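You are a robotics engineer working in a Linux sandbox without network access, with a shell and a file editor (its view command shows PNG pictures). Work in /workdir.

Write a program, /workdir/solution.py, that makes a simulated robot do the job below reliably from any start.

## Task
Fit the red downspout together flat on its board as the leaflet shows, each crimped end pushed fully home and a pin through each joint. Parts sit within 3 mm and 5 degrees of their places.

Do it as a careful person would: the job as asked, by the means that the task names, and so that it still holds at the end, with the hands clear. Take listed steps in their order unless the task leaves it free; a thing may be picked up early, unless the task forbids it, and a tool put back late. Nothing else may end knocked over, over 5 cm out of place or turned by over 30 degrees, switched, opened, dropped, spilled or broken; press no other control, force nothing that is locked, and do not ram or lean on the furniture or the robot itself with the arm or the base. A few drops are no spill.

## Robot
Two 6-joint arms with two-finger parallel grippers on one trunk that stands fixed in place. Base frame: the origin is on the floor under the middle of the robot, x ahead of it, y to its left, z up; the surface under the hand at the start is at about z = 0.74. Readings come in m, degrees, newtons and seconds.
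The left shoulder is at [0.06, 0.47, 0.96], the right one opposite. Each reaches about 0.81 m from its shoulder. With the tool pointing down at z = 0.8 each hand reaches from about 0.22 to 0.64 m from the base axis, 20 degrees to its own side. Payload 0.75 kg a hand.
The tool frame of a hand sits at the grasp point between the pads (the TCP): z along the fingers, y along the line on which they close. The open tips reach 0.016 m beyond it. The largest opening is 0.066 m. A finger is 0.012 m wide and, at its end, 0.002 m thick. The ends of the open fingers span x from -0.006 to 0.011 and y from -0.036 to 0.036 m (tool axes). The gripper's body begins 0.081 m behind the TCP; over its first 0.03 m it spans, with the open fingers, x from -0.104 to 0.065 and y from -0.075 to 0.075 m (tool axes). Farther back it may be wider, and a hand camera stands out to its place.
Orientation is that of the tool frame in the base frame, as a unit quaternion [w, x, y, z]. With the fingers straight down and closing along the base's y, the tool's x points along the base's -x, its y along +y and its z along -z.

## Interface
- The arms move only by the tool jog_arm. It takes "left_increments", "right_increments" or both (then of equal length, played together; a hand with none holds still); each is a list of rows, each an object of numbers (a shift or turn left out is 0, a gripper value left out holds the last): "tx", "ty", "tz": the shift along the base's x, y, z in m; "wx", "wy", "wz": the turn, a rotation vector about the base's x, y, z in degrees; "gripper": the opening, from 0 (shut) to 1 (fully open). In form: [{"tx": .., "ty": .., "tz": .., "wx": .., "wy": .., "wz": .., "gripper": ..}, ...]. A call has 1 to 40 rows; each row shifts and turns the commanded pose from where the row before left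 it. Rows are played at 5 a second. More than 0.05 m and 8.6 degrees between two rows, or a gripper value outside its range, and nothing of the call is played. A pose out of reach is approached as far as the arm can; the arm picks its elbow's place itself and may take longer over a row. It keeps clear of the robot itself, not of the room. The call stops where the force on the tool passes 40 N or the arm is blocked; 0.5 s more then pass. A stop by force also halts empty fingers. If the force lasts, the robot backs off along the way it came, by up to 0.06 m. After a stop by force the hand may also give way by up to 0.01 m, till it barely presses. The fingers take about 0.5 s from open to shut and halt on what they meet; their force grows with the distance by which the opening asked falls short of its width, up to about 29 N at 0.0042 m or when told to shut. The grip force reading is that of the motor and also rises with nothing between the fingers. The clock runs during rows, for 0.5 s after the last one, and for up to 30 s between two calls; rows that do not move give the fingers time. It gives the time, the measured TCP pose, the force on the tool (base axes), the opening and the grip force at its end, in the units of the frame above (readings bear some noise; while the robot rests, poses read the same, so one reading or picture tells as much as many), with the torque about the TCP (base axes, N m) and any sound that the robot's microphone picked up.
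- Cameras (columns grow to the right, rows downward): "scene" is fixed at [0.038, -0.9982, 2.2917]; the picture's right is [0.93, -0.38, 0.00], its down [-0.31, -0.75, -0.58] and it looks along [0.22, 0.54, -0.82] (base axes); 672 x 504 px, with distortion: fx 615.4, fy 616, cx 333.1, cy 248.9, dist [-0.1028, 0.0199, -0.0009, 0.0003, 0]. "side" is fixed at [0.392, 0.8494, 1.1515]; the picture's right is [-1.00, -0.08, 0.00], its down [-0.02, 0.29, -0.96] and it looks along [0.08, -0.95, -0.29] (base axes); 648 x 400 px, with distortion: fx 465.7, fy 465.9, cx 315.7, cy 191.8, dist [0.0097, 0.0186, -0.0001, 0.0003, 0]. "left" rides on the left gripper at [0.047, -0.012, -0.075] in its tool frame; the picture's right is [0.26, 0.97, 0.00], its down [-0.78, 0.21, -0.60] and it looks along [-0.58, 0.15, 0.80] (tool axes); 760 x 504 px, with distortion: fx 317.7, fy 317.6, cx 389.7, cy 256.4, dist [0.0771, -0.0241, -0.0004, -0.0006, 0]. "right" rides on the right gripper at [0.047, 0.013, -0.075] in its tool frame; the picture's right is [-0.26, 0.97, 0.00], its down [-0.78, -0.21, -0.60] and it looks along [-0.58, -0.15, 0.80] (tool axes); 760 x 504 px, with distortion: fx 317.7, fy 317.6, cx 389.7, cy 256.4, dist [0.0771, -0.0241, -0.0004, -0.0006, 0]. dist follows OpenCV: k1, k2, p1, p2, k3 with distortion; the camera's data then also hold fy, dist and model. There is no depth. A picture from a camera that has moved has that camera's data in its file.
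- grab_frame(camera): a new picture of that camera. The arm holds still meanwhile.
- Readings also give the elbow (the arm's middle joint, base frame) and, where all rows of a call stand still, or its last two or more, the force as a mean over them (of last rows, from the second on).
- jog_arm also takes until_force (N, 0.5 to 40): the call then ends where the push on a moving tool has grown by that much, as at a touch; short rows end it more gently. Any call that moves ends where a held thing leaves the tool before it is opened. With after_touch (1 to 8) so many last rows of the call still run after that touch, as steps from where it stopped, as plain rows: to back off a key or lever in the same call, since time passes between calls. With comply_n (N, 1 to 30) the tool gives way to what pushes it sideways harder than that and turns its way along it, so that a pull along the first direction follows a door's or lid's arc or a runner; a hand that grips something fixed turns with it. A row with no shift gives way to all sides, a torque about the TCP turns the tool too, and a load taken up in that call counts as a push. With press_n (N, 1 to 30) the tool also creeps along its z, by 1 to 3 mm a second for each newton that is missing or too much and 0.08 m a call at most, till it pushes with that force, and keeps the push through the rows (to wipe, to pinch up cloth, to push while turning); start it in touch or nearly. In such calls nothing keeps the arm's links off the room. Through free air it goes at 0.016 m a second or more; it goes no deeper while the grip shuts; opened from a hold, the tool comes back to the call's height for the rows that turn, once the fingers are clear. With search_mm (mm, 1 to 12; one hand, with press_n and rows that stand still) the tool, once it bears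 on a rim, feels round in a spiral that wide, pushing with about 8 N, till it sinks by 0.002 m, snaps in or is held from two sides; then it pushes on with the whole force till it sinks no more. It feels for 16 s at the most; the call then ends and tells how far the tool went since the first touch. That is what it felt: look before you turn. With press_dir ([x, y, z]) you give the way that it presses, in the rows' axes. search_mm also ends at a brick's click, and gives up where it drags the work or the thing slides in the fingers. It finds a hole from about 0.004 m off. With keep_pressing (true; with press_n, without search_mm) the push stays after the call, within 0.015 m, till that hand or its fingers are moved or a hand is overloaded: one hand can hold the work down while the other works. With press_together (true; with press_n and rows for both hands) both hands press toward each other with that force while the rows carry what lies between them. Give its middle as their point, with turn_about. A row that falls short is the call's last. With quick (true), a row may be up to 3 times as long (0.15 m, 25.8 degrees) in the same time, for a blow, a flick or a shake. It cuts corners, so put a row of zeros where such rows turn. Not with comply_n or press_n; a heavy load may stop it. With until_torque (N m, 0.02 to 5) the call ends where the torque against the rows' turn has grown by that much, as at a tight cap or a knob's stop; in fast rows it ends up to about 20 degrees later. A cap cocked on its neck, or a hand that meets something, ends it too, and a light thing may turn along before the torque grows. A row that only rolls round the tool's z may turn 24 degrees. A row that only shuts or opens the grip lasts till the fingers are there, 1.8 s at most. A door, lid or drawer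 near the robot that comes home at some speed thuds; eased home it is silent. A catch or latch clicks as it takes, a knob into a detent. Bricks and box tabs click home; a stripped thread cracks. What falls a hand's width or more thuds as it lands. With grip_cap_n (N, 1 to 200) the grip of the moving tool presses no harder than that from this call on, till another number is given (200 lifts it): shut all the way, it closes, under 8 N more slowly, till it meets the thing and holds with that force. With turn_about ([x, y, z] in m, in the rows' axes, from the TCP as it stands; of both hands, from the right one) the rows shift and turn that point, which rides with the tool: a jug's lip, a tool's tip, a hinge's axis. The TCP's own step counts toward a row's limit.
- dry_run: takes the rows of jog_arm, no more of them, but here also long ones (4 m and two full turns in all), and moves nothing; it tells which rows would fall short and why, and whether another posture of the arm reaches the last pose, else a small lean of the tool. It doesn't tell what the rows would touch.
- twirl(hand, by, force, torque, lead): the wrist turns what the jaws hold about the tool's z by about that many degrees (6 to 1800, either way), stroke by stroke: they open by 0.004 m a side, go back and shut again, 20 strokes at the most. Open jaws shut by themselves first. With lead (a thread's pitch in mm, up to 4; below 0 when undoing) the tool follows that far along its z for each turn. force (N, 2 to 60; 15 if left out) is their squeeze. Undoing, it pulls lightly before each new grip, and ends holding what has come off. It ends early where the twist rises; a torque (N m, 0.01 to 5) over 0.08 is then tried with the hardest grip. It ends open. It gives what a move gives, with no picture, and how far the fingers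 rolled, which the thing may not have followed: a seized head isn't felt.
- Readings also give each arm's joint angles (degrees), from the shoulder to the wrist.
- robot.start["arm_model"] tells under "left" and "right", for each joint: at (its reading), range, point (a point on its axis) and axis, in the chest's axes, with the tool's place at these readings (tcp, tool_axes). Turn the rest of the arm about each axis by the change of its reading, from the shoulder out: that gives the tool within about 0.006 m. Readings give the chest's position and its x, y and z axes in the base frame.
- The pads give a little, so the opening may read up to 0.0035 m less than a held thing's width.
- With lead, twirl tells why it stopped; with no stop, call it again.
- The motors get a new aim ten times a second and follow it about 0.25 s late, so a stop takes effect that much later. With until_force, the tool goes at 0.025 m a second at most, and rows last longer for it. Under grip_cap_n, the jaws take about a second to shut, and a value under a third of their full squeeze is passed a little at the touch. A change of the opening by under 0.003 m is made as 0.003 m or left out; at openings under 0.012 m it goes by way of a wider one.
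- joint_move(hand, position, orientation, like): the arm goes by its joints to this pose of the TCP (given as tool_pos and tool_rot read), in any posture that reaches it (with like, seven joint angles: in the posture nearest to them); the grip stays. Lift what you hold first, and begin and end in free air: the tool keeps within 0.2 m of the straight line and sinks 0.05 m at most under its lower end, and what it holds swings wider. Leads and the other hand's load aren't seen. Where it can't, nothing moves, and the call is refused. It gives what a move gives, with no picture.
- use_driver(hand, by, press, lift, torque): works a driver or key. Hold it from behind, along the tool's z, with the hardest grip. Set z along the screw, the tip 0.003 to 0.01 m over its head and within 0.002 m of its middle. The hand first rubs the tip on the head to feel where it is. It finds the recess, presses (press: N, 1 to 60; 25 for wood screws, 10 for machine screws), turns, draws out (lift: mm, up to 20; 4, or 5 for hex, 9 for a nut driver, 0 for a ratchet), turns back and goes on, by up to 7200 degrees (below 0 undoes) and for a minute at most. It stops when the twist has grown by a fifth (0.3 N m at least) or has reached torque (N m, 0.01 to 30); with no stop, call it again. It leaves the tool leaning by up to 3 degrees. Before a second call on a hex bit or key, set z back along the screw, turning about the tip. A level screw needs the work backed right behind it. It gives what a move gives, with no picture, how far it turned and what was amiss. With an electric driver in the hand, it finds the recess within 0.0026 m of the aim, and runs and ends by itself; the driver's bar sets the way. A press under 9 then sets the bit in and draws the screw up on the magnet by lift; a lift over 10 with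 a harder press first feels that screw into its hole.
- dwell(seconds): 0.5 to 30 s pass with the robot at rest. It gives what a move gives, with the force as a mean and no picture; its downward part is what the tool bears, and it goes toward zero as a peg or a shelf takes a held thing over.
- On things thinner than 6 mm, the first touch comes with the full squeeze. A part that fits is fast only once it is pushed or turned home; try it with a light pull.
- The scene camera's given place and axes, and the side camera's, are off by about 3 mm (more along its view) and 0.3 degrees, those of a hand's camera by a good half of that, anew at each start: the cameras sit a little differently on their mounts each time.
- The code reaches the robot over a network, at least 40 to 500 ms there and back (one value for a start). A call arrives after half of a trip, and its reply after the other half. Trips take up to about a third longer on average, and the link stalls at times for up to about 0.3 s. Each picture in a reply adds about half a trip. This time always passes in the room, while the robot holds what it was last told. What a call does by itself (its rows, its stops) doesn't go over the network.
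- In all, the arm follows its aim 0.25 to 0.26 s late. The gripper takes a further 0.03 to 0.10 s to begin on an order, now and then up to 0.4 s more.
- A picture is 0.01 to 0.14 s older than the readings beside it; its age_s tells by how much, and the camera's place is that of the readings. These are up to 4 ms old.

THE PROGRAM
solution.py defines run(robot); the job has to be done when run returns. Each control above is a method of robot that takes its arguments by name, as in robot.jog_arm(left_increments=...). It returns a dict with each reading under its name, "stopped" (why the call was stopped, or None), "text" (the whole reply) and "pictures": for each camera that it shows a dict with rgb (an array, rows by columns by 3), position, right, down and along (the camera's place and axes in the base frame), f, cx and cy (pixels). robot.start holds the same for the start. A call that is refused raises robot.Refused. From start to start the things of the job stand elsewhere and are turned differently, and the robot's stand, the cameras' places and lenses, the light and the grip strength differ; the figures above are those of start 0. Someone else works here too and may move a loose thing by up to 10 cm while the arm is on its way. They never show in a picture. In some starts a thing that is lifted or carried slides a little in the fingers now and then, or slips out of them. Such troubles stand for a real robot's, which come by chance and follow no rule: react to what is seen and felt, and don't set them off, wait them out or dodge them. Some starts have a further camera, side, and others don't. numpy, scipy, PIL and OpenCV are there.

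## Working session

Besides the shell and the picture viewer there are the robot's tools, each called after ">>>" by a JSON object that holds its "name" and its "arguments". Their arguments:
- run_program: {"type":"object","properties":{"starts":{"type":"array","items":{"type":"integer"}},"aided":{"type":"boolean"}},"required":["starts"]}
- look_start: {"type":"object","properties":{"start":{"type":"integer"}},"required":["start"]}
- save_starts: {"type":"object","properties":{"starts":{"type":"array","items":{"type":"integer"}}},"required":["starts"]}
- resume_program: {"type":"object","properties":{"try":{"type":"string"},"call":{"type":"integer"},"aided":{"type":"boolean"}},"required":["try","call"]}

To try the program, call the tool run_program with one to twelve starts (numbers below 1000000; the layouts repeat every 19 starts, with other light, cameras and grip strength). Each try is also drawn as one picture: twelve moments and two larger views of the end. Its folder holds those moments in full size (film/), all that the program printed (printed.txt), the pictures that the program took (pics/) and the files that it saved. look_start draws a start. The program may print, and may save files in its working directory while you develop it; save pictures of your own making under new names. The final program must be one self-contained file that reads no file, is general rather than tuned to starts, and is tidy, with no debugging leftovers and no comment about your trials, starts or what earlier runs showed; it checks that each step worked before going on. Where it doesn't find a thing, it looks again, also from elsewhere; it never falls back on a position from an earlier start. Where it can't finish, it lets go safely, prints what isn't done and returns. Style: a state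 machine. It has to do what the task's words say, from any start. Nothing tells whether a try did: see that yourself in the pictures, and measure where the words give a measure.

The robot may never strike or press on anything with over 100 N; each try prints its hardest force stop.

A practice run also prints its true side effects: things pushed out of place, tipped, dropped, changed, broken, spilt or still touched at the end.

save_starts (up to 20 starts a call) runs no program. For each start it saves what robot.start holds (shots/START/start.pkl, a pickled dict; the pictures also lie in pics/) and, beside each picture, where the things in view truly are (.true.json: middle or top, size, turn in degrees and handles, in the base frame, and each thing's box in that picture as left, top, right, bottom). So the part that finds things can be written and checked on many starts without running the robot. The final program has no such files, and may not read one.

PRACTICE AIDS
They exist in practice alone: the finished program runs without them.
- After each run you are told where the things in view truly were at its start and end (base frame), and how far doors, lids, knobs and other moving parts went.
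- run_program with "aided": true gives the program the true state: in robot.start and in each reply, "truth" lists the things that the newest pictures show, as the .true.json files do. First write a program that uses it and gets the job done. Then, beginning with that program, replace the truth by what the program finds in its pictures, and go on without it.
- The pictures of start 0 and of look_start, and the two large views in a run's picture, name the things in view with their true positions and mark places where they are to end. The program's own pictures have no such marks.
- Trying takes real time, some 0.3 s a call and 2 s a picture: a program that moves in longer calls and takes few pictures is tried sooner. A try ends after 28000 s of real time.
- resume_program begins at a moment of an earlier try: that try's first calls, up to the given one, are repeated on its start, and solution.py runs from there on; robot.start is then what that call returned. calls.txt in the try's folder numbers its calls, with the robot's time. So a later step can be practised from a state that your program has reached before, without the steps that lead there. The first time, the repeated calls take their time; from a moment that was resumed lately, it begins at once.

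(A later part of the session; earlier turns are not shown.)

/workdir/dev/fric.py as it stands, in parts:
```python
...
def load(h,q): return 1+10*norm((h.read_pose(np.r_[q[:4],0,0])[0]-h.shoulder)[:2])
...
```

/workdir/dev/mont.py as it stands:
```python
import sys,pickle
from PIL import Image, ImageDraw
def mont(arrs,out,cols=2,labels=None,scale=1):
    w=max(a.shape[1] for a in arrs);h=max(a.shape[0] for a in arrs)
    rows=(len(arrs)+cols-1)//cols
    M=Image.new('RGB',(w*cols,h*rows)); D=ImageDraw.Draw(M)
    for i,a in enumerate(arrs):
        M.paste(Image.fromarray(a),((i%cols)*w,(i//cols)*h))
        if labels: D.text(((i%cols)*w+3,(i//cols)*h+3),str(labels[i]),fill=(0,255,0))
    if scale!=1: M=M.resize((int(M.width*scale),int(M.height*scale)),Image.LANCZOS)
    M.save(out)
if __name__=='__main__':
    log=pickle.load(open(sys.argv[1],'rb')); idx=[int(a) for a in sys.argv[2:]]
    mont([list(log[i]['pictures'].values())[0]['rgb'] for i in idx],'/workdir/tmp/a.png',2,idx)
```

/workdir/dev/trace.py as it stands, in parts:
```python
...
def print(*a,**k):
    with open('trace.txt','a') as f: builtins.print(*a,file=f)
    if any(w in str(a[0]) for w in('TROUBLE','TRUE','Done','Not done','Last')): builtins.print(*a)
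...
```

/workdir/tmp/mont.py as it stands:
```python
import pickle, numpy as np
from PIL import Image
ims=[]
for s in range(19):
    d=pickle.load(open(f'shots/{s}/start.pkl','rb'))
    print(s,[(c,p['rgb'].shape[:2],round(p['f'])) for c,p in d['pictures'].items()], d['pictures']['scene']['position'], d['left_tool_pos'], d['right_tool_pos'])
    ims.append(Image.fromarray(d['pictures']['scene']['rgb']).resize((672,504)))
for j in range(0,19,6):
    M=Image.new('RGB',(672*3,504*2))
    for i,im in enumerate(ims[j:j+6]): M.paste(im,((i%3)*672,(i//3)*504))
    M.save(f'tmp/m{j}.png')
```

```bash
cd /workdir && tail -n 90 runs/047_start215/trace.txt | cut -c1-260; cat dev/devkit.py; cat dev/trace.py
```

```text
     seam B S [ 2.8  0.7 -3.3] gap 1.8
445 [2094s] PUSH B left lean12 tw0 tilt0 w57/66 lift0.0 cost3.2 [  0.407   0.386 -86.575]->[  0.416   0.39  -89.913]
     seen 447 B[-0.1 -0.8 -0.4] moved[-0.5 -0.3 -0.2]
     held 451 [-0.1 -0.4 -0.2] [-0.1  0.   0. ] 0.0562
       slide 1.8/1.2/-3/z0.0 0.6/1.1/-0/z0.6 0.5/0.8/0/z0.9 -1.0/-0.4/0/z0.8
457 [2164s] MEASURE 
     seen 463 B[ 0.6 -1.5  0.5] moved[-0. -0. -0.] S[-0.2 -1.2  0.2] moved[ 0. -0. -0.]
     seam B S [ 1.4  0.6 -0.3] gap 0.0
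463 [2185s] CARRY p left lean37 tw0 tilt0 w42/57 lift0.028 cost2.4 [  0.564   0.015 228.   ]->[  0.499   0.045 260.   ]
     seen 466 p[-0.1  0.3  1.4] moved[ 0.2 -0.5  0. ]
     held 471 [ 0.   1.9 -0. ] [ 0.5  0.1 -0. ] 0.041
     seen 479 p[ 0.5  2.  -0.6] moved[ 0.1  4.8 -2. ]
479 [2286s] PIN S left lean35 tw10 [  0.505   0.044 258.   ]
     seen 483 p[ 2.7  0.5 -0.6] moved[ 2.3 -1.5  0. ]
     held 486 [ 1.6 -0.   0. ] [-0.  0. -0.] 0.0118
       sink 501 True tip [25.4 -0.  28. ] aim [1.4 0. ] [-0.2  0.6  3.8] [-0.4  0.   0.5] [-0.1 -1.1 -5.2] [ -0.2  -2.  -10.7] [  1.4  -2.8 -13. ]
     standing [[1]]
505 [2417s] MEASURE 
     seen 512 C[0.4 1.2 0. ] moved[ 0.  -0.2  0.1] M[-1.5  0.3 -0.4] moved[ 0. -0.  0.]
     seam M C [2.6 0.  0.6] gap 1.2
512 [2454s] PUSH M right lean0 tw0 tilt0 w57/66 lift0.0 cost0.1 [  0.557  -0.087 194.13 ]->[  0.559  -0.086 193.562]
     seen 514 M[-1.1  0.2 -0.5] moved[ 0.4 -0.1 -0. ]
     held 518 [-1.1 -0.  -0.5] [-0.   0.4 -0. ] 0.056
       slide 1.2/1.2/1/z0.0 -0.4/1.0/0/z2.3
522 [2509s] MEASURE 
     seen 528 C[-1.3  1.7  0.6] moved[-0.1  0.2  0.1] M[-1.2  1.  -0.2] moved[-0.  -0.   0.1]
     seam M C [ 2.   0.1 -0.8] gap 0.0
528 [2533s] CARRY p left lean-37 tw-14 tilt20 w13/28 lift0.028 cost5.6 [  0.574  -0.016 135.   ]->[ 0.499  0.045 40.   ]
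     seen 531 p[ 0.3 -0.2  0.4] moved[1.5 0.2 0. ]
     held 536 [-2.1  0.  -0. ] [ 0.1  0.7 -0.3] 0.0118
     seen 543 p[-0.7 -1.   0.4] moved[-0.6 -1.   2. ]
543 [2624s] PIN M right lean35 tw-10 [ 0.502  0.043 42.   ]
     seen 548 p[ 1.6 -0.9  0.4] moved[2.3 0.1 0. ]
     held 553 [0.2 0.  0. ] [0.1 0.  0. ] 0.0118
       sink 569 True tip [27.   0.  29.1] aim [-0.2  0.3] [-0.5  0.2  3.1] [-0.4  0.8  3.4] [-1.6 -0.2 -1. ] [-1.6 -0.2 -4. ] [ -1.4   0.1 -11.2] [  0.3   1.  -14.2]
     standing [[1]]
573 [2764s] INSPECT 
     seen 580 C[-0.6  0.9  1.5] moved[ 0. -0. -0.] M[-1.6  0.3  0.4] moved[-0.  0. -0.]
     seen 586 L[-1.   0.7  0.1] moved[-0.3  0.1 -0. ]
     seen 594 A[-0.3  0.5  1.1] moved[ 0.   0.2 -0. ] S[-1.4  0.4 -0.3] moved[ 0.   0.1 -0.1] B[-0.6 -0.   0.1] moved[ 0.  0. -0.]
     standing [[1, 1, 1, 1], [1, 1, 1, 1, 1, 1], [1, 1, 1, 1], [1, 1, 1, 1], [1, 1, 1]]
     tops C[ 0. -0.] L[-0.1 -0.2] A[0.  0.1] S[ 0.1 -0.1] M[-0.1  0.1] gaps 0.6 0.2 0.4 0.2 0.5 moved B[1.2 0.6 0.1] S[ 3.1 -0.2  0.4] A[ 1.3 -2.4 -1.7] L[1.6 0.3 0.1] C[ 0.2 -1.3 -1. ] M[ 0.7 -0.2 -0. ]
     skew 2.7 5.8 A[-0.9  0.2  1.1] S[-2.2 -1.5  1.8] B[-4.1 -4.1  1.9] C[-0.9  0.3 -0.8] M[-2.1  1.7 -0.9] L [  0.634    0.1817 268.833 ] kinks [-1.1 -0.7 -0.1 -0.8 -0.1]
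     true         A[-1.  -0.   1.6] S[-2.3 -2.2  1.8] B[-3.9 -4.5  1.7] C[-1.   0.1 -0.9] M[-2.1  1.6 -1. ] L [  0.6429   0.173  -91.7675] kinks [-1.6 -0.2  0.1 -0.9 -0. ] tilts [0, 0, 0, 0, 0]
595 [2840s] STRAIGHTEN M right lean0 tw0 tilt0 w57/66 lift0.0 cost0.1 [  0.56   -0.086 192.917]->[  0.562  -0.087 193.833]
     seen 598 M[-1.4 -0.4  0.3] moved[-0.5 -0.5 -0. ]
       nudge o1.5/3.8/z8.4/-1.2 o1.6/3.8/z8.5/-1.2 o3.8/1.3/z5.8/-0.2 o3.7/1.2/z5.7/-0.2 o-1.8/-0.4/z1.2/-0.2 o-1.0/-0.6/z-0.4/-0.1 o1.9/0.7/z1.5/-0.1 o-2.8/-1.0/z-3.0/-0.2 o1.0/-0.0/z1.3/-0.1 o1.4/0.8/z3.2/-0.1 o1.4/0.8/z2.1/-0.1 o-0.6/-0.6/z-3.3/-0.1 S-0.8/-
617 [2916s] INSPECT 
     seen 623 C[-1.   1.6  0.4] moved[-0.  -0.1 -0. ] M[-3.2  0.3 -0.3] moved[0.2 0.  0. ]
     seen 628 L[ 0.5  3.1 -0.8] moved[-0. -0.  0.]
     seen 636 A[1.8 1.5 0.4] moved[-0.1  0.1 -0. ] S[1.6 0.6 0. ] moved[ 0.   0.1 -0.1] B[ 0.2 -0.4  0.2] moved[ 0. -0.  0.]
     standing [[1, 1, 1, 1, 1], [1, 1, 1, 1], [1, 1, 1, 1], [1, 1, 1, 1], [1, 1, 1]]
     tops C[0.1 0. ] L[ 0.1 -0.2] A[-0.1  0.3] S[ 0.  -0.1] M[-0.1  0. ] gaps 2.1 0.3 0.4 0.2 0.6 moved B[1.4 0.3 0.1] S[-0.5 -0.   0.7] A[-0.1 -0.4  0. ] L[0.7 0.5 0.2] C[ 0.7 -0.8 -1.3] M[ 1.5  0.1 -0.1]
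     skew 4.1 4.8 A[-0.7  1.7  0.9] S[-1.9  0.1  2.3] B[-3.8 -2.8  1.8] C[-1.6  0.6 -1.4] M[-3.3  2.5 -0.9] L [  0.6338   0.1812 269.0445] kinks [-0.9 -1.4  0.5 -1.4  0.5]
     true         A[-0.4  0.3  0.3] S[-0.9 -0.5  1.3] B[-2.  -2.   1.3] C[-1.2  0.1 -0.9] M[-2.8  1.6 -0.7] L [  0.6418   0.1725 -91.4338] kinks [-0.3 -1.1  0.1 -0.9  0.2] tilts [0, 0, 0, 0, 0]
637 [2987s] STRAIGHTEN M right lean0 tw0 tilt0 w57/66 lift0.0 cost0.1 [  0.559  -0.086 193.137]->[  0.562  -0.087 194.044]
     seen 640 M[-2.2  0.4 -0.4] moved[-0.5 -0.1  0. ]
       nudge o-0.7/4.6/z3.1/-1.0 o-0.8/4.6/z3.1/-1.0 o0.6/-0.0/z3.1/-0.0 o0.6/0.1/z3.2/-0.0 o-0.5/0.1/z1.5/-0.0 o0.4/-0.1/z-0.2/0.0 o1.5/0.3/z0.9/0.1 o-0.2/-0.1/z0.8/0.1 S0.0/0.2/z1.0/0.2 S-0.3/0.3/z2.7/0.0 o0.8/0.8/z3.2/0.1
655 [3062s] INSPECT 
     seen 661 C[-2.9  1.2  2. ] moved[-0.2  0.4 -0.1] M[-0.8  0.6  1. ] moved[-0.  -0.2  0.2]
     seen 666 L[-1.2  2.2 -0.3] moved[-0.2  0.1 -0.1]
     seen 674 A[-1.4  0.3  2.2] moved[-0.   0.2 -0.1] S[-4.9  0.8 -0.3] moved[ 0.2  0.2 -0.2] B[ 0.3 -0.9  0.8] moved[-0.  0. -0.]
     standing [[1, 1, 1, 1, 1], [1, 1, 1, 1], [1, 1, 1, 1], [1, 1, 1, 1], [1, 1, 1]]
     tops C[-0.  -0.1] L[-0.  -0.3] A[0.1 0. ] S[-0.1  0. ] M[ 5.9 14.5] gaps 1.5 0.7 0.3 0.2 0.2 moved B[ 1.3 -0.  -0. ] S[ 5.9 -0.3  0. ] A[ 1.5 -2.1 -1.6] L[ 1.2 -0.2  0.1] C[ 2.3 -0.2 -0.4] M[-4.   3.5 -0.6]
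     skew 15.6 7.9 A[-1.4  0.8  1.8] S[-3.8 -1.4  2. ] B[-6.2 -4.9  3. ] C[ 0.9 -0.6  0.8] M[ 2.3 -5.4  3.6] L [  0.6402   0.1813 268.3389] kinks [-1.8 -0.2 -1.   0.8  2.8]
     true         A[-0.9  0.2  1.1] S[-2.5 -1.1  1.8] B[-4.  -3.4  1.8] C[-1.6  0.4 -1.4] M[-2.6 -1.6  2.7] L [  0.6484   0.172  -91.9875] kinks [-1.1 -0.7 -0.  -1.4  4.1] tilts [0, 0, 28, 0, 0]
675 [3137s] STRAIGHTEN M right lean0 tw0 tilt0 w57/66 lift0.0 cost0.1 [  0.567  -0.088 196.942]->[  0.566  -0.086 193.339]
     seen 678 M[-3.3  0.6  0.7] moved[ 1.5 -4.2  0.3]
       nudge
678 [3156s] INSPECT 
     seen 684 C[-1.3  1.9  0.8] moved[-0.1  0.1  0. ] M[-2.4  0.9 -0.1] moved[ 0.  0. -0.]
     seen 689 L[-0.   2.7 -0.3] moved[-0.   0.1 -0. ]
     seen 697 A[0.4 0.8 1. ] moved[-0.1  0.1 -0. ] S[ 1.   1.  -0.5] moved[-0.   0.1 -0.1] B[ 0.5 -1.4  0.9] moved[ 0.1 -0.2  0.1]
     standing [[1, 1, 1, 1], [1, 1, 1, 1], [1, 1, 1, 1], [1, 1, 1, 1], [1, 1]]
     tops C[-0.1 -0. ] L[ 0.  -0.3] A[0.1 0.1] S[-0.2 -0. ] M[ 8.7 13. ] gaps 1.9 0.9 0.4 0.0 0.2 moved B[1.2 0.2 0. ] S[-0.1 -0.2  0.3] A[ 0.5 -0.9 -0.2] L[ 0.1 -0.3  0.1] C[ 0.6 -0.5 -0.4] M[-1.2  1.1 -0.6]
     skew 15.6 8.1 A[-1.5  1.1  1.9] S[-4.1 -1.2  1.9] B[-6.7 -4.7  3.1] C[-0.5  0.2 -0.5] M[-0.2 -2.4  2.5] L [  0.6405   0.1812 268.3691] kinks [-1.9  0.  -1.2 -0.5  3. ]
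     true         A[-0.9  0.2  1.1] S[-2.5 -1.1  1.8] B[-4.  -3.4  1.8] C[-1.6  0.4 -1.4] M[-2.6 -1.6  2.7] L [  0.6484   0.172  -91.9875] kinks [-1.1 -0.7 -0.  -1.4  4.1] tilts [0, 0, 28, 0, 0]
698 [3236s] STRAIGHTEN B left lean0 tw0 tilt0 w57/66 lift0.0 cost2.1 [  0.423   0.389 271.438]->[  0.433   0.395 268.369]
     seen 700 B[ 0.5 -2.3  0.3] moved[-1.1 -1.1 -0.6]
       nudge o-3.7/-5.3/z-0.2/3.1 S-3.6/-5.2/z-0.1/3.1 S0.6/-0.4/z-0.0/0.3 o2.9/-1.0/z-0.1/0.3 o-0.2/-0.5/z0.0/0.3 o-0.5/-0.1/z0.1/0.3 o-0.3/-0.0/z0.2/0.2 S-0.2/-0.2/z0.3/0.1 S-0.2/-0.2/z0.3/0.1 o0.3/-1.1/z0.4/0.1
713 [3340s] INSPECT 
     seen 721 A[1.2 0.2 0. ] moved[ 0.1  0.1 -0.1] S[-1.4 -1.2  0.1] moved[-0.   0.2 -0.1] B[ 0.9 -0.5  0.3] moved[ 0.  -0.   0.1]
     seen 725 L[-0.4  3.8 -0.4] moved[-0.1  0.1 -0.1]
     seen 732 C[ 1.4  1.6 -0.6] moved[0.1 0.  0.1] M[ 0.7  0.8 -0.6] moved[0. 0. 0.]
     standing [[1, 1, 1], [1, 1, 1, 1, 1], [1, 1, 1], [1, 1, 1, 1], [1, 1, 1]]
     tops C[-0.1  0.1] L[ 0.1 -0.7] A[-0.2  0.1] S[0.1 0.1] M[0.2 0. ] gaps 1.2 0.2 0.5 -0.1 -1.8 moved B[0.4 0.7 0.2] S[ 2.3  0.3 -0.5] A[ 0.  -0.4  0.1] L[ 0.6 -0.9  0.2] C[-1.8  0.8  0.7] M[-6.9  0.3 -0.1]
     skew 5.1 1.6 A[-0.2  1.   0.3] S[-0.7  0.9 -0.3] B[-1.4  0.9  0.6] C[ 0.3 -0.1  0.3] M[ 3.3 -3.9  3.4] L [  0.6438   0.1811 268.4125] kinks [-0.3  0.6 -0.8  0.3  3.2]
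     true         A[ 0.3  0.9 -0.1] S[0.1 1.2 0.2] B[-0.7  1.   0.3] C[ 0.3 -0.8  0.3] M[ 0.3 -6.1  4.2] L [  0.6524   0.172  -92.3312] kinks [ 0.1 -0.3 -0.1  0.3  3.9] tilts [0, 0, 4, 0, 0]
733 [3424s] LEAVE 
Not done: the end with the medium pipe lies 5.1 mm from its place.
import pickle,os,sys,time
np.set_printoptions(precision=4,suppress=True,linewidth=200)
class Spy:
    """counts calls, keeps replies"""
    def __init__(s,robot): s._r=robot; s.start=robot.start; s.Refused=robot.Refused; s.n=0; s.truth=robot.start.get('truth'); s.log=[]
    def __getattr__(s,k):
        f=getattr(s._r,k)
        def g(**kw):
            r=f(**kw); s.n+=1
            if r.get('truth'): s.truth=r['truth']
            s.log.append((s.n,k,kw,{a:b for a,b in r.items() if a!='pictures'})); s.last=r
            return r
        return g
def anchor(views,board):
    """my world <- true world, by the dev map"""
    sys.path.insert(0,'/workdir/dev'); import grain,__main__; __main__.Map=grain.Map
    m=pickle.load(open('/workdir/dev/map.pkl','rb')); B=(board['centre'][0],board['centre'][1],board['yaw']+90); out=[]
    for v in views:
        c=grain.Cam(dict(rgb=v.rgb,f=v.lens[0,0],fy=v.lens[1,1],cx=v.lens[0,2],cy=v.lens[1,2],dist=v.dist,position=v.place,right=v.axes[:,0],down=v.axes[:,1],along=v.axes[:,2]))
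        grain.to_board(c,B); ncc,_=m.search(c,yaws=(-1.5,0,1.5),tilts=(0,),rng=10)
        if ncc<.7: continue
        R=rot_z(B[2])@c.R; t=rot_z(B[2])@c.t+[B[0],B[1],0]; D=v.axes@R.T; o=np.r_[B[:2],.752]
        out.append(np.r_[heading(D[:,0]),(v.place+D@(o-t))[:2]])
    a=np.median(out,0); return a[0],np.r_[a[1:],0]-rot_z(a[0])@[B[0],B[1],0]
def save_rig(rig,name,**kw):
    pickle.dump(([{k:v for k,v in h.__dict__.items() if k!='robot'} for h in rig.hands],kw),open(name,'wb')); print('saved',name,'at call',rig.robot.n)
def load_rig(robot,name):
    rig=Rig(robot); hs,kw=pickle.load(open(name,'rb'))
    for h,d in zip(rig.hands,hs): h.__dict__.update(d)
    return rig,kw
def say(rig,h,tag=''):
    g=h.true_pose(h.goal); p=h.pose; r=rig.reply
    extra=[l for l in r['text'].split('\n') if not l.startswith(('time_s','left_','right_','chest','left joints allow','right joints allow'))]
    print(rig.robot.n,tag,h.side[0],p[0],'err',((p[0]-g[0])*1e3).round(1),to_turn(p[1]@g[1].T).round(1),'F',h.force.round(1),'w',h.width,r[h.side+'_gripper_force'],r['stopped'] or '',extra or '')
def things(robot,G):
    out=[]
    for t in robot.truth: out.append(dict(t,p=rot_z(G[0])@t['centre']+G[1],a=t.get('yaw',0)+G[0]))
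    return out
def scene(rig,names=('pipe','elbow'),cam='scene'):
    rig.robot.grab_frame(camera=cam); print('   truth',rig.robot.n,[(t['name'].replace('red ','')[:5],*t['centre'],t['yaw'],t['tilt']) for t in rig.robot.truth if any(n in t['name'] for n in names)])
def centre_line(kind,s):
    """point and heading at arc length s"""
    if kind==0 or s<.04: return np.array([s,0,0]),0
    a=min(np.degrees((s-.04)/.055),75); e=max(0,s-.04-np.radians(75)*.055)
    return np.array([.04+.055*np.sin(np.radians(a)),kind*.055*(1-np.cos(np.radians(a))),0])+e*along(kind*a),kind*a
def part(t):
    if 'elbow' in t['name']:
        k=-1 if t['tilt']>90 else 1; m=t['p']-rot_z(t['a'])@[.0654,k*.0358,0]
    else: k=0; m=t['p']-along(t['a'])*t['size'][0]/2
    return k,m,t['a']
EL=.04+np.radians(75)*.055+.025
def run(robot):
    robot=Spy(robot)
    try: main(robot)
    finally: pickle.dump(robot.log,open('log.pkl','wb'))
def fresh_rig(robot,name):
    rig=Rig(robot); hs,kw=pickle.load(open(name,'rb'))
    for h,d in zip(rig.hands,hs): h.errors=d['errors']; h.command=h.aim(h.q,np.zeros(6))
    return rig,kw
def true_places(T):
    out=[]
    for t in T:
        if 'red' in t['name'] and ('pipe' in t['name'] or 'elbow' in t['name']):
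            k,m,a=part(t); out.append((k,t['size'][0],np.r_[m[:2],a]))
    return out
def true_of(p,place,T):
    c=[q for k,l,q in true_places(T) if k==p.bend and (k or abs(l-p.length-CRIMP)<.01)]
    return min(c,key=lambda q:np.linalg.norm(q[:2]-place[:2]))
def true_pins(T): return [np.r_[(t['p']-.005*along(t['a']+90))[:2],t['a']+90] for t in T if 'pin' in t['name'] and t['tilt']>45]
def fine_truth(T):
    """the pinned chain from the rounded true places of all parts and pins"""
    class R: truth=[t for t in T if 'yaw' in t and 'centre' in t and ('red' in t['name'] or 'sheet pin' in t['name'])]
    TT=things(R,(0,np.zeros(3))); P=true_places(TT); kit=make_kit()
    for i,p in enumerate(kit):
        c=[q for k,l,q in P if k==p.bend and (k or abs(l-p.length-CRIMP)<.01)]; p.place=max(c,key=lambda q:q[1]*(1 if i==2 else -1))
    pins=np.array([t['p'][:2] for t in TT if 'sheet pin' in t['name'] and t['tilt']<3])
    mid=lambda p:np.array([.0654,p.bend*.0358,0]) if p.bend else np.array([(p.length+CRIMP)/2,0,0])
    def chain(x):
        pl={ANCHOR:kit[3].place+x[:3]}
        for n,(m,f) in enumerate(STEPS): pl[m]=home(kit,m,f,x[8+n]*1e-3,x[13+n]*1e-3,x[3+n],pl[f])
        return [pl[i] for i in range(6)]
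    def res(x):
        pl=chain(x); r=[relative(compose(p.place,mid(p)),compose(q,mid(p)))/[.0004,.0004,.3] for p,q in zip(kit,pl)]
        for i in PIN_ORDER:
            d=pins-kit[i].hole(pl[i])[:2]; d0=norm(pins-kit[i].hole()[:2])
            if d0.min()<.005: r.append(d[d0.argmin()]/.0004)
        return np.r_[np.concatenate(r),(x[8:13]-.4)/.5,x[13:]/.4]
    x=least_squares(res,np.zeros(18),x_scale='jac').x
    for p,q in zip(kit,chain(x)): p.place=q
    return kit
import builtins
def print(*a,**k):
    with open('trace.txt','a') as f: builtins.print(*a,file=f)
    if any(w in str(a[0]) for w in('TROUBLE','TRUE','Done','Not done','Last')): builtins.print(*a)
_lu=link_up
def link_up(parts,tops):
    o=[p.place for p in parts]; _lu(parts,tops); print('     tops',*['%s%s'%('BSALCM'[i],((x-parts[i].hole())[:2]*1e3).round(1)) for i,x in tops.items()],'gaps',*['%.1f'%(1e3*seam(parts,*s)[0]) for s in STEPS],'moved',*['%s%s'%('BSALCM'[i],(relative(compose(o[i],p.middle),compose(p.place,p.middle))*[1e3,1e3,1]).round(1)) for i,p in enumerate(parts)])
def main(robot):
    resume=RESUME
    T0=robot.truth; t00=time.time()
    class J(Job):
        G=None
        def nm(s,t): return 'p' if isinstance(t,Pin) else 'BSALCM'[s.parts.index(t)]
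        def err(s,t):
            if s.G is None or not robot.truth: return ''
            T=things(robot,s.G)
            try: q=min(true_pins(T),key=lambda q:norm(q[:2]-t.place[:2])) if isinstance(t,Pin) else true_of(t,t.place,T)
            except ValueError: return s.nm(t)+'?'
            return s.nm(t)+str((relative(q,t.place)*[1e3,1e3,1]).round(1))
        def observe(s,views,th,reach=.006):
            old=[t.place for t in th]
            try: Job.observe(s,views,th,reach)
            finally: print('     seen',robot.n,*[s.err(t)+' moved'+str((relative(o,t.place)*[1e3,1e3,1]).round(1)) for t,o in zip(th,old)])
        def sink_pin(s,part,tip,target):
            hand=s.hold[0]; f=lambda:((hand.pose[0]+hand.pose[1]@tip-target)*1e3).round(1); tr=[f()]; old=hand.shift
            def sh(*a): old(*a); tr.append(f())
            hand.shift=sh
            try: ok=Job.sink_pin(s,part,tip,target)
            finally: del hand.shift
            print('       sink',robot.n,ok,'tip',(tip*1e3).round(1),'aim',(to_local(part.place,target)[:2]*1e3-[15,0]).round(1),*tr); return ok
        def slide_home(s,moving,fixed,shut):
            hand,part,_,held=s.hold; old=hand.play; tr=[]; sg=1 if moving<fixed else -1
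            nose=np.r_[part.station(part.length*(sg>0))[:2],BOARD_Z]; loc=(nose-held[0][0])@held[1][0]
            def f():
                keep=part.place; part.place=s.held_place(); g=seam(s.parts,moving,fixed); part.place=keep
                tr.append('%.1f/%.1f/%.0f/z%.1f'%((g[0]-shut)*1e3,g[1]*1e3,g[2],((hand.pose[0]+hand.pose[1]@loc)[2]-BOARD_Z)*1e3))
            def pl(r): old(r); f()
            f(); hand.play=pl
            try: Job.slide_home(s,moving,fixed,shut)
            finally: del hand.play; print('       slide',*tr)
        def straighten(s):
            hand=s.move.hand; old=hand.play; tr=[]
            def pl(r):
                old(r)
                if s.hold:
                    g=pose_at(s.move.grasp.pose,compose(s.move.thing.place,relative(*s.move.places))); p=hand.pose; e=(p[0]-g[0])@rot_z(heading(g[1][:,1])-90)*1e3
                    if e[2]<20: tr.append('%s%.1f/%.1f/z%.1f/%.1f'%('o' if hand.width>.06 else 'S',*e,to_turn(p[1]@g[1].T)[2]))
            hand.play=pl
            try: return Job.straighten(s)
            finally: del hand.play; print('       nudge',*tr)
        def take(s,hand,thing,grasp):
            held=Job.take(s,hand,thing,grasp)
            if held is not None: print('     held',robot.n,((held[0]-grasp.pose[0])[0]*1e3).round(1),to_turn(held[1][0]@grasp.pose[1][0].T).round(1),hand.width)
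            return held
        def locate(s,views):
            if s.G is None and T0:
                try: s.G=anchor(views,[t for t in T0 if 'board' in t['name']][0])
                except Exception as e: print('no anchor',e)
            ok=Job.locate(s,views); keep=robot.truth
            if not s.moves: robot.truth=T0
            print('  located',ok,*[s.err(t) or s.nm(t) if t.place is not None else s.nm(t)+'-NONE' for t in s.parts+s.pins]); robot.truth=keep
            return ok
        def note_standing_pins(s,views,parts):
            Job.note_standing_pins(s,views,parts)
            if len(s.built)==5: print('     standing',[[int(h) for h in (pin_stands(v,p) for v in views) if h is not None] for p in parts])
        def run(s,state=State.SURVEY):
            while state is not State.END:
                if state is State.DECIDE: s.save()
                else:
                    d=''
                    if state in(State.CARRY,State.PUSH,State.STRAIGHTEN,State.SHIFT):
                        m=s.move; g=m.grasp; d=f"{s.nm(m.thing)} {m.hand.side} lean{g.lean[0]:.0f} tw{g.twist[0]:.0f} tilt{np.degrees(np.arcsin(g.pose[1][0,2,1])):.0f} w{g.width[0]*1e3:.0f}/{g.opening[0]*1e3:.0f} lift{m.lift} cost{m.cost:.1f} {m.thing.place.round(3)}->{m.places[-1].round(3)}"
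                    if state is State.PIN: d=f"{s.nm(s.parts[max(s.step)])} {s.move[0].side} lean{s.move[2].lean[0]:.0f} tw{s.move[2].twist[0]:.0f} {s.move[1].place.round(3)}"
                    print(f'{robot.n} [{time.time()-t00:.0f}s]',state.name,d,flush=True)
                was=state
                try: state=getattr(s,state.name.lower())()
                except (Trouble,robot.Refused) as e:
                    s.troubles.append(str(e)); print('  !! TROUBLE',robot.n,e,flush=True); state=State.RECOVER if state is not State.LEAVE else State.END
                    if len(s.troubles)>STOP_AT: return
                if was is State.INSPECT and s.skews:
                    f=lambda k,fin:[s.nm(s.parts[i])+str((np.r_[(to_world(k[i].place,k[i].middle)-to_world(fin[i].place,k[i].middle))[:2]*1e3,wrap(k[i].place[2]-fin[i].place[2])]).round(1)) for i in (2,1,0,4,5)]
                    print('     skew',*['%.1f'%(1e3*x) for x in s.skews.values()],*f(s.parts,assembly(s.parts,s.parts[3].place)[0]),'L',s.parts[3].place,'kinks',np.array([seam(s.parts,*t)[2] for t in STEPS]).round(1))
                    if robot.truth and s.G is not None:
                        robot.grab_frame(camera='scene')
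                        try: k=fine_truth(robot.truth); print('     true        ',*f(k,assembly(k,k[3].place)[0]),'L',k[3].place,'kinks',np.array([seam(k,*t)[2] for t in STEPS]).round(1),'tilts',[t['tilt'] for t in robot.truth if 'sheet pin' in t['name']])
                        except Exception as e: print('     no truth',e)
                if was is State.MEASURE: print('     seam',*[s.nm(s.parts[i]) for i in s.step],(seam(s.parts,*s.step)*[1e3,1e3,1]).round(1),'gap %.1f'%(1e3*s.gaps.get(s.step,np.nan)))
        def save(s):
            d={k:v for k,v in s.__dict__.items() if k not in('robot','attempt','move','hold','hands','parts','pins','out','driven')}
            pickle.dump((d,[{k:v for k,v in h.__dict__.items() if k!='robot'} for h in s.hands],[(p.place,p.pinned) for p in s.parts],[p.place for p in s.pins],[h in s.out for h in s.hands]),open(f'job{robot.n+N0}.pkl','wb'))
    j=J(robot); N0=0
    if resume:
        d,hs,ps,pins,out=pickle.load(open(f'/workdir/runs/{resume[0]}/job{resume[1]}.pkl','rb')); j.__dict__.update(d); robot.n=resume[1]; j.troubles=[]; j.gaps=d.get('gaps',d.get('measured')); j.skews={}
        for h,x in zip(j.hands,hs): h.__dict__.update(x)
        for p,x in zip(j.parts,ps): p.place,p.pinned=x
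        j.driven=[p for p in j.parts if p.pinned]; j.pins=[Pin(p) for p in pins]; j.out=[h for h,o in zip(j.hands,out) if o]
    if EXPERIMENT: return EXPERIMENT(j,robot)
    j.run(State.DECIDE if resume else State.SURVEY)
    robot.grab_frame(camera='scene')
    if robot.truth:
        T=things(robot,(0,np.zeros(3))); k=make_kit()
        if j.G is not None and all(q.place is not None for q in j.parts):
            for p,q in zip(k,j.parts): p.place=true_of(q,q.place,things(robot,j.G))
            print('TRUE seams',*[(seam(k,*s)*[1e3,1e3,1]).round(1) for s in STEPS])
STOP_AT=2
RESUME=None
EXPERIMENT=None
```

```bash
cd /workdir && cat dev/lib.py | head -80; sed -n 636,658p runs/047_start215/calls.txt | cut -c1-200; python - <<'E'
import pickle,numpy as np
L=pickle.load(open('runs/047_start215/log.pkl','rb'))
for n,k,kw,r in L:
    if 640<=n<=656:
        rows=kw.get('right_increments',[])
        s=np.sum([[x.get(c,0) for c in('tx','ty','tz','wx','wy','wz')] for x in rows],0) if rows else ''
        print(n,k,len(rows),np.round(s,4) if len(rows) else '',[x['gripper'] for x in rows if 'gripper' in x],r.get('right_tool_pos'),r.get('right_force'),r.get('right_width'),r.get('stopped'),[l for l in r['text'].split('\n') if 'sound' in l.lower() or 'heard' in l.lower()])
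E
```

```text
import glob,pickle,json,sys,time
exec(''.join(open(f).read() for f in sorted(glob.glob('/workdir/src/[a-y]_*.py'))))
np.set_printoptions(precision=4,suppress=True,linewidth=200)
sys.path.insert(0,'/workdir/dev')
from mont import mont
from PIL import Image
exec(open('/workdir/dev/devkit.py').read())
def arms_of(f):
    hs,kw=pickle.load(open(f,'rb')); arms={}
    for d in hs: a=Arm(d['side']); a.errors=d['errors']; arms[d['side']]=a
    return arms,kw
def pic(f):
    j=json.load(open(f[:-4]+'.json')); j['rgb']=np.array(Image.open(f).convert('RGB')); j['position']=np.array(j['position']); return j
def views_of(run,arms):
    return {f.split('/')[-1][:-4]:View(arms[f.split('_')[-1][:-4]],pic(f)) for f in sorted(glob.glob(f'/workdir/runs/{run}/pics/*.png')) if f.split('_')[-1][:-4] in arms and '/000_' not in f}
def show(v,k=2,g=.75): return (255*(cv2.resize(v.rgb,None,fx=k,fy=k,interpolation=cv2.INTER_CUBIC)/255.)**g).astype(np.uint8)
def draw(im,v,P,col=(0,255,255),k=2,r=1):
    for u in v.project(np.array(P).reshape(-1,3)):
        if abs(u).max()<5000: cv2.circle(im,(int(u[0]*k+(k-1)/2+.5),int(u[1]*k+(k-1)/2+.5)),r,col,-1)
def survey(run):
    arms,kw=arms_of(f'/workdir/runs/{run}/rig.pkl'); V=list(views_of(run,arms).values())
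    if len(V)==19: V.pop(9)
    for v,(p,a) in zip(V,kw['poses']): v.place,v.axes=p,a
    class R: truth=kw.get('first',kw['truth'])
    return arms,V,things(R,kw['G'])
RUNS=[f'023_start{n}' for n in range(19,29)]
def jobstate(run,call):
    d,hs,ps,pins,out=pickle.load(open(f'/workdir/runs/{run}/job{call}.pkl','rb')); arms={}
    for x in hs: a=Arm(x['side']); a.errors=x['errors']; a.tint=x['tint']; arms[a.side]=a
    kit=make_kit()
    for p,x in zip(kit,ps): p.place,p.pinned=x
    return d,arms,kit,[Pin(p) for p in pins]
import functools
@functools.cache
def getlog(run): return pickle.load(open(f'/workdir/runs/{run}/log.pkl','rb'))
@functools.cache
def picmap(run):
    """call number -> picture file"""
    log=getlog(run); calls=[n for n,k,kw,r in log if k=='grab_frame']
    fs=sorted(glob.glob(f'/workdir/runs/{run}/pics/*.png'),key=lambda f:int(f.split('/')[-1].split('_')[0]))
    fs=[f for f in fs if '/000_' not in f]
    return dict(zip(calls[::-1],fs[::-1]))
def view_at(run,call,arms):
    f=picmap(run)[call]; sd=f.split('_')[-1][:-4]
    arms[sd].width=[r[sd+'_width'] for n,k,kw,r in getlog(run) if (n<call or n==1) and sd+'_width' in r][-1]
    return View(arms[f.split('_')[-1][:-4]],pic(f))
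def offjob(run,call):
    d,arms,kit,pins=jobstate(run,call); j=Job.__new__(Job); j.__dict__.update(d); j.hands=list(arms.values()); j.parts,j.pins=kit,pins; return j,arms
def truth_at(run,a,b,G):
    """things as last told between calls a and b"""
    out=[]
    for n,k,kw,r in pickle.load(open(f'/workdir/runs/{run}/log.pkl','rb')):
        if a<=n<=b and r.get('truth'):
            class R: truth=r['truth']
            for t in things(R,G): out=[o for o in out if not(o['name']==t['name'] and norm(o['p']-t['p'])<.02)]+[t]
    return out
def errs(j,T): return ' '.join('BSALCM'[i]+(str((relative(true_of(p,p.place,T),p.place)*[1e3,1e3,1]).round(1)) if p.place is not None else '-') for i,p in enumerate(j.parts))
636 1486.6 s grab_frame
637 1487.7 s grab_frame
638 1494.8 s jog_arm
639 1500.2 s jog_arm
640 1500.4 s grab_frame
641 1503.8 s jog_arm
642 1507.0 s jog_arm
643 1510.2 s jog_arm
644 1512.7 s jog_arm
645 1513.8 s jog_arm
646 1515.7 s jog_arm
647 1516.8 s jog_arm
648 1518.3 s jog_arm
649 1519.9 s jog_arm
650 1521.4 s jog_arm
651 1522.9 s jog_arm
652 1524.2 s jog_arm
653 1525.8 s jog_arm
654 1527.1 s jog_arm
655 1529.9 s jog_arm
656 1533.1 s jog_arm
657 1533.3 s grab_frame
658 1536.8 s jog_arm
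640 grab_frame 0  [] None None None None []
641 jog_arm 12 [ 0.00e+00  3.00e-04 -1.51e-02  1.80e-01 -3.20e-01  2.10e-01] [] [0.4917, -0.108, 0.8507] [-2.3, -3.0, -0.1] 0.0659 None []
642 jog_arm 12 [-0.001   0.0011  0.0007  0.03   -0.01    0.03  ] [] [0.4899, -0.1069, 0.8482] [-3.8, -2.8, -2.6] 0.0659 None []
643 jog_arm 12 [ 2.0e-04  1.0e-04  1.7e-03  1.4e-01 -2.2e-01  4.0e-02] [] [0.4899, -0.1059, 0.8476] [-1.2, -1.2, -2.0] 0.0659 None []
644 jog_arm 9 [ 1.20e-03  1.00e-04 -4.12e-02  9.00e-02 -4.00e-02  3.50e-01] [] [0.4917, -0.1049, 0.8097] [3.4, 3.8, -0.7] 0.0659 None []
645 jog_arm 2 [0 0 0 0 0 0] [1.0] [0.4916, -0.1049, 0.8097] [3.0, 3.0, -1.1] 0.0659 None []
646 jog_arm 6 [ 0.0033 -0.0027  0.     -0.09    0.02    0.89  ] [] [0.494, -0.1092, 0.8097] [0.2, 0.1, -0.5] 0.0659 None []
647 jog_arm 2 [0 0 0 0 0 0] [1.0] [0.494, -0.1091, 0.8098] [-0.2, -0.6, -0.2] 0.0659 None []
648 jog_arm 4 [-0.0003 -0.0001 -0.0015 -0.04    0.1     0.    ] [] [0.4929, -0.1093, 0.808] [-1.3, -1.9, -1.1] 0.0659 None []
649 jog_arm 4 [ 0.0004  0.     -0.0014  0.01   -0.09    0.02  ] [] [0.4939, -0.1093, 0.8064] [-0.3, -1.4, -1.0] 0.0659 None []
650 jog_arm 4 [-0.0003  0.      0.0001 -0.01    0.07   -0.01  ] [] [0.4948, -0.1086, 0.8075] [4.1, 4.1, -1.1] 0.0659 None []
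651 jog_arm 4 [-0.0008 -0.0004 -0.001  -0.12    0.24    0.    ] [] [0.4933, -0.1095, 0.8073] [-1.6, -1.2, -0.1] 0.0659 None []
652 jog_arm 2 [0 0 0 0 0 0] [0.0] [0.4934, -0.1091, 0.8075] [2.6, 1.3, 0.6] 0.0562 None []
653 jog_arm 4 [ 0.001   0.0007  0.0048  0.3    -0.28    0.15  ] [] [0.4931, -0.1091, 0.8092] [4.4, 3.3, 0.8] 0.0562 None []
654 jog_arm 2 [0 0 0 0 0 0] [1.0] [0.494, -0.1084, 0.8097] [1.4, 1.5, -1.5] 0.0659 None []
655 jog_arm 10 [-0.0011 -0.0011  0.0602 -0.04   -0.08   -0.47  ] [] [0.4955, -0.1064, 0.8718] [3.5, 3.0, -0.1] 0.0659 None []
656 jog_arm 12 [ 6.520e-02 -7.800e-03  8.880e-02  1.963e+01 -1.130e+00 -2.996e+01] [] [0.5619, -0.1159, 0.9639] [-9.5, -6.9, -3.6] 0.0659 None []
```

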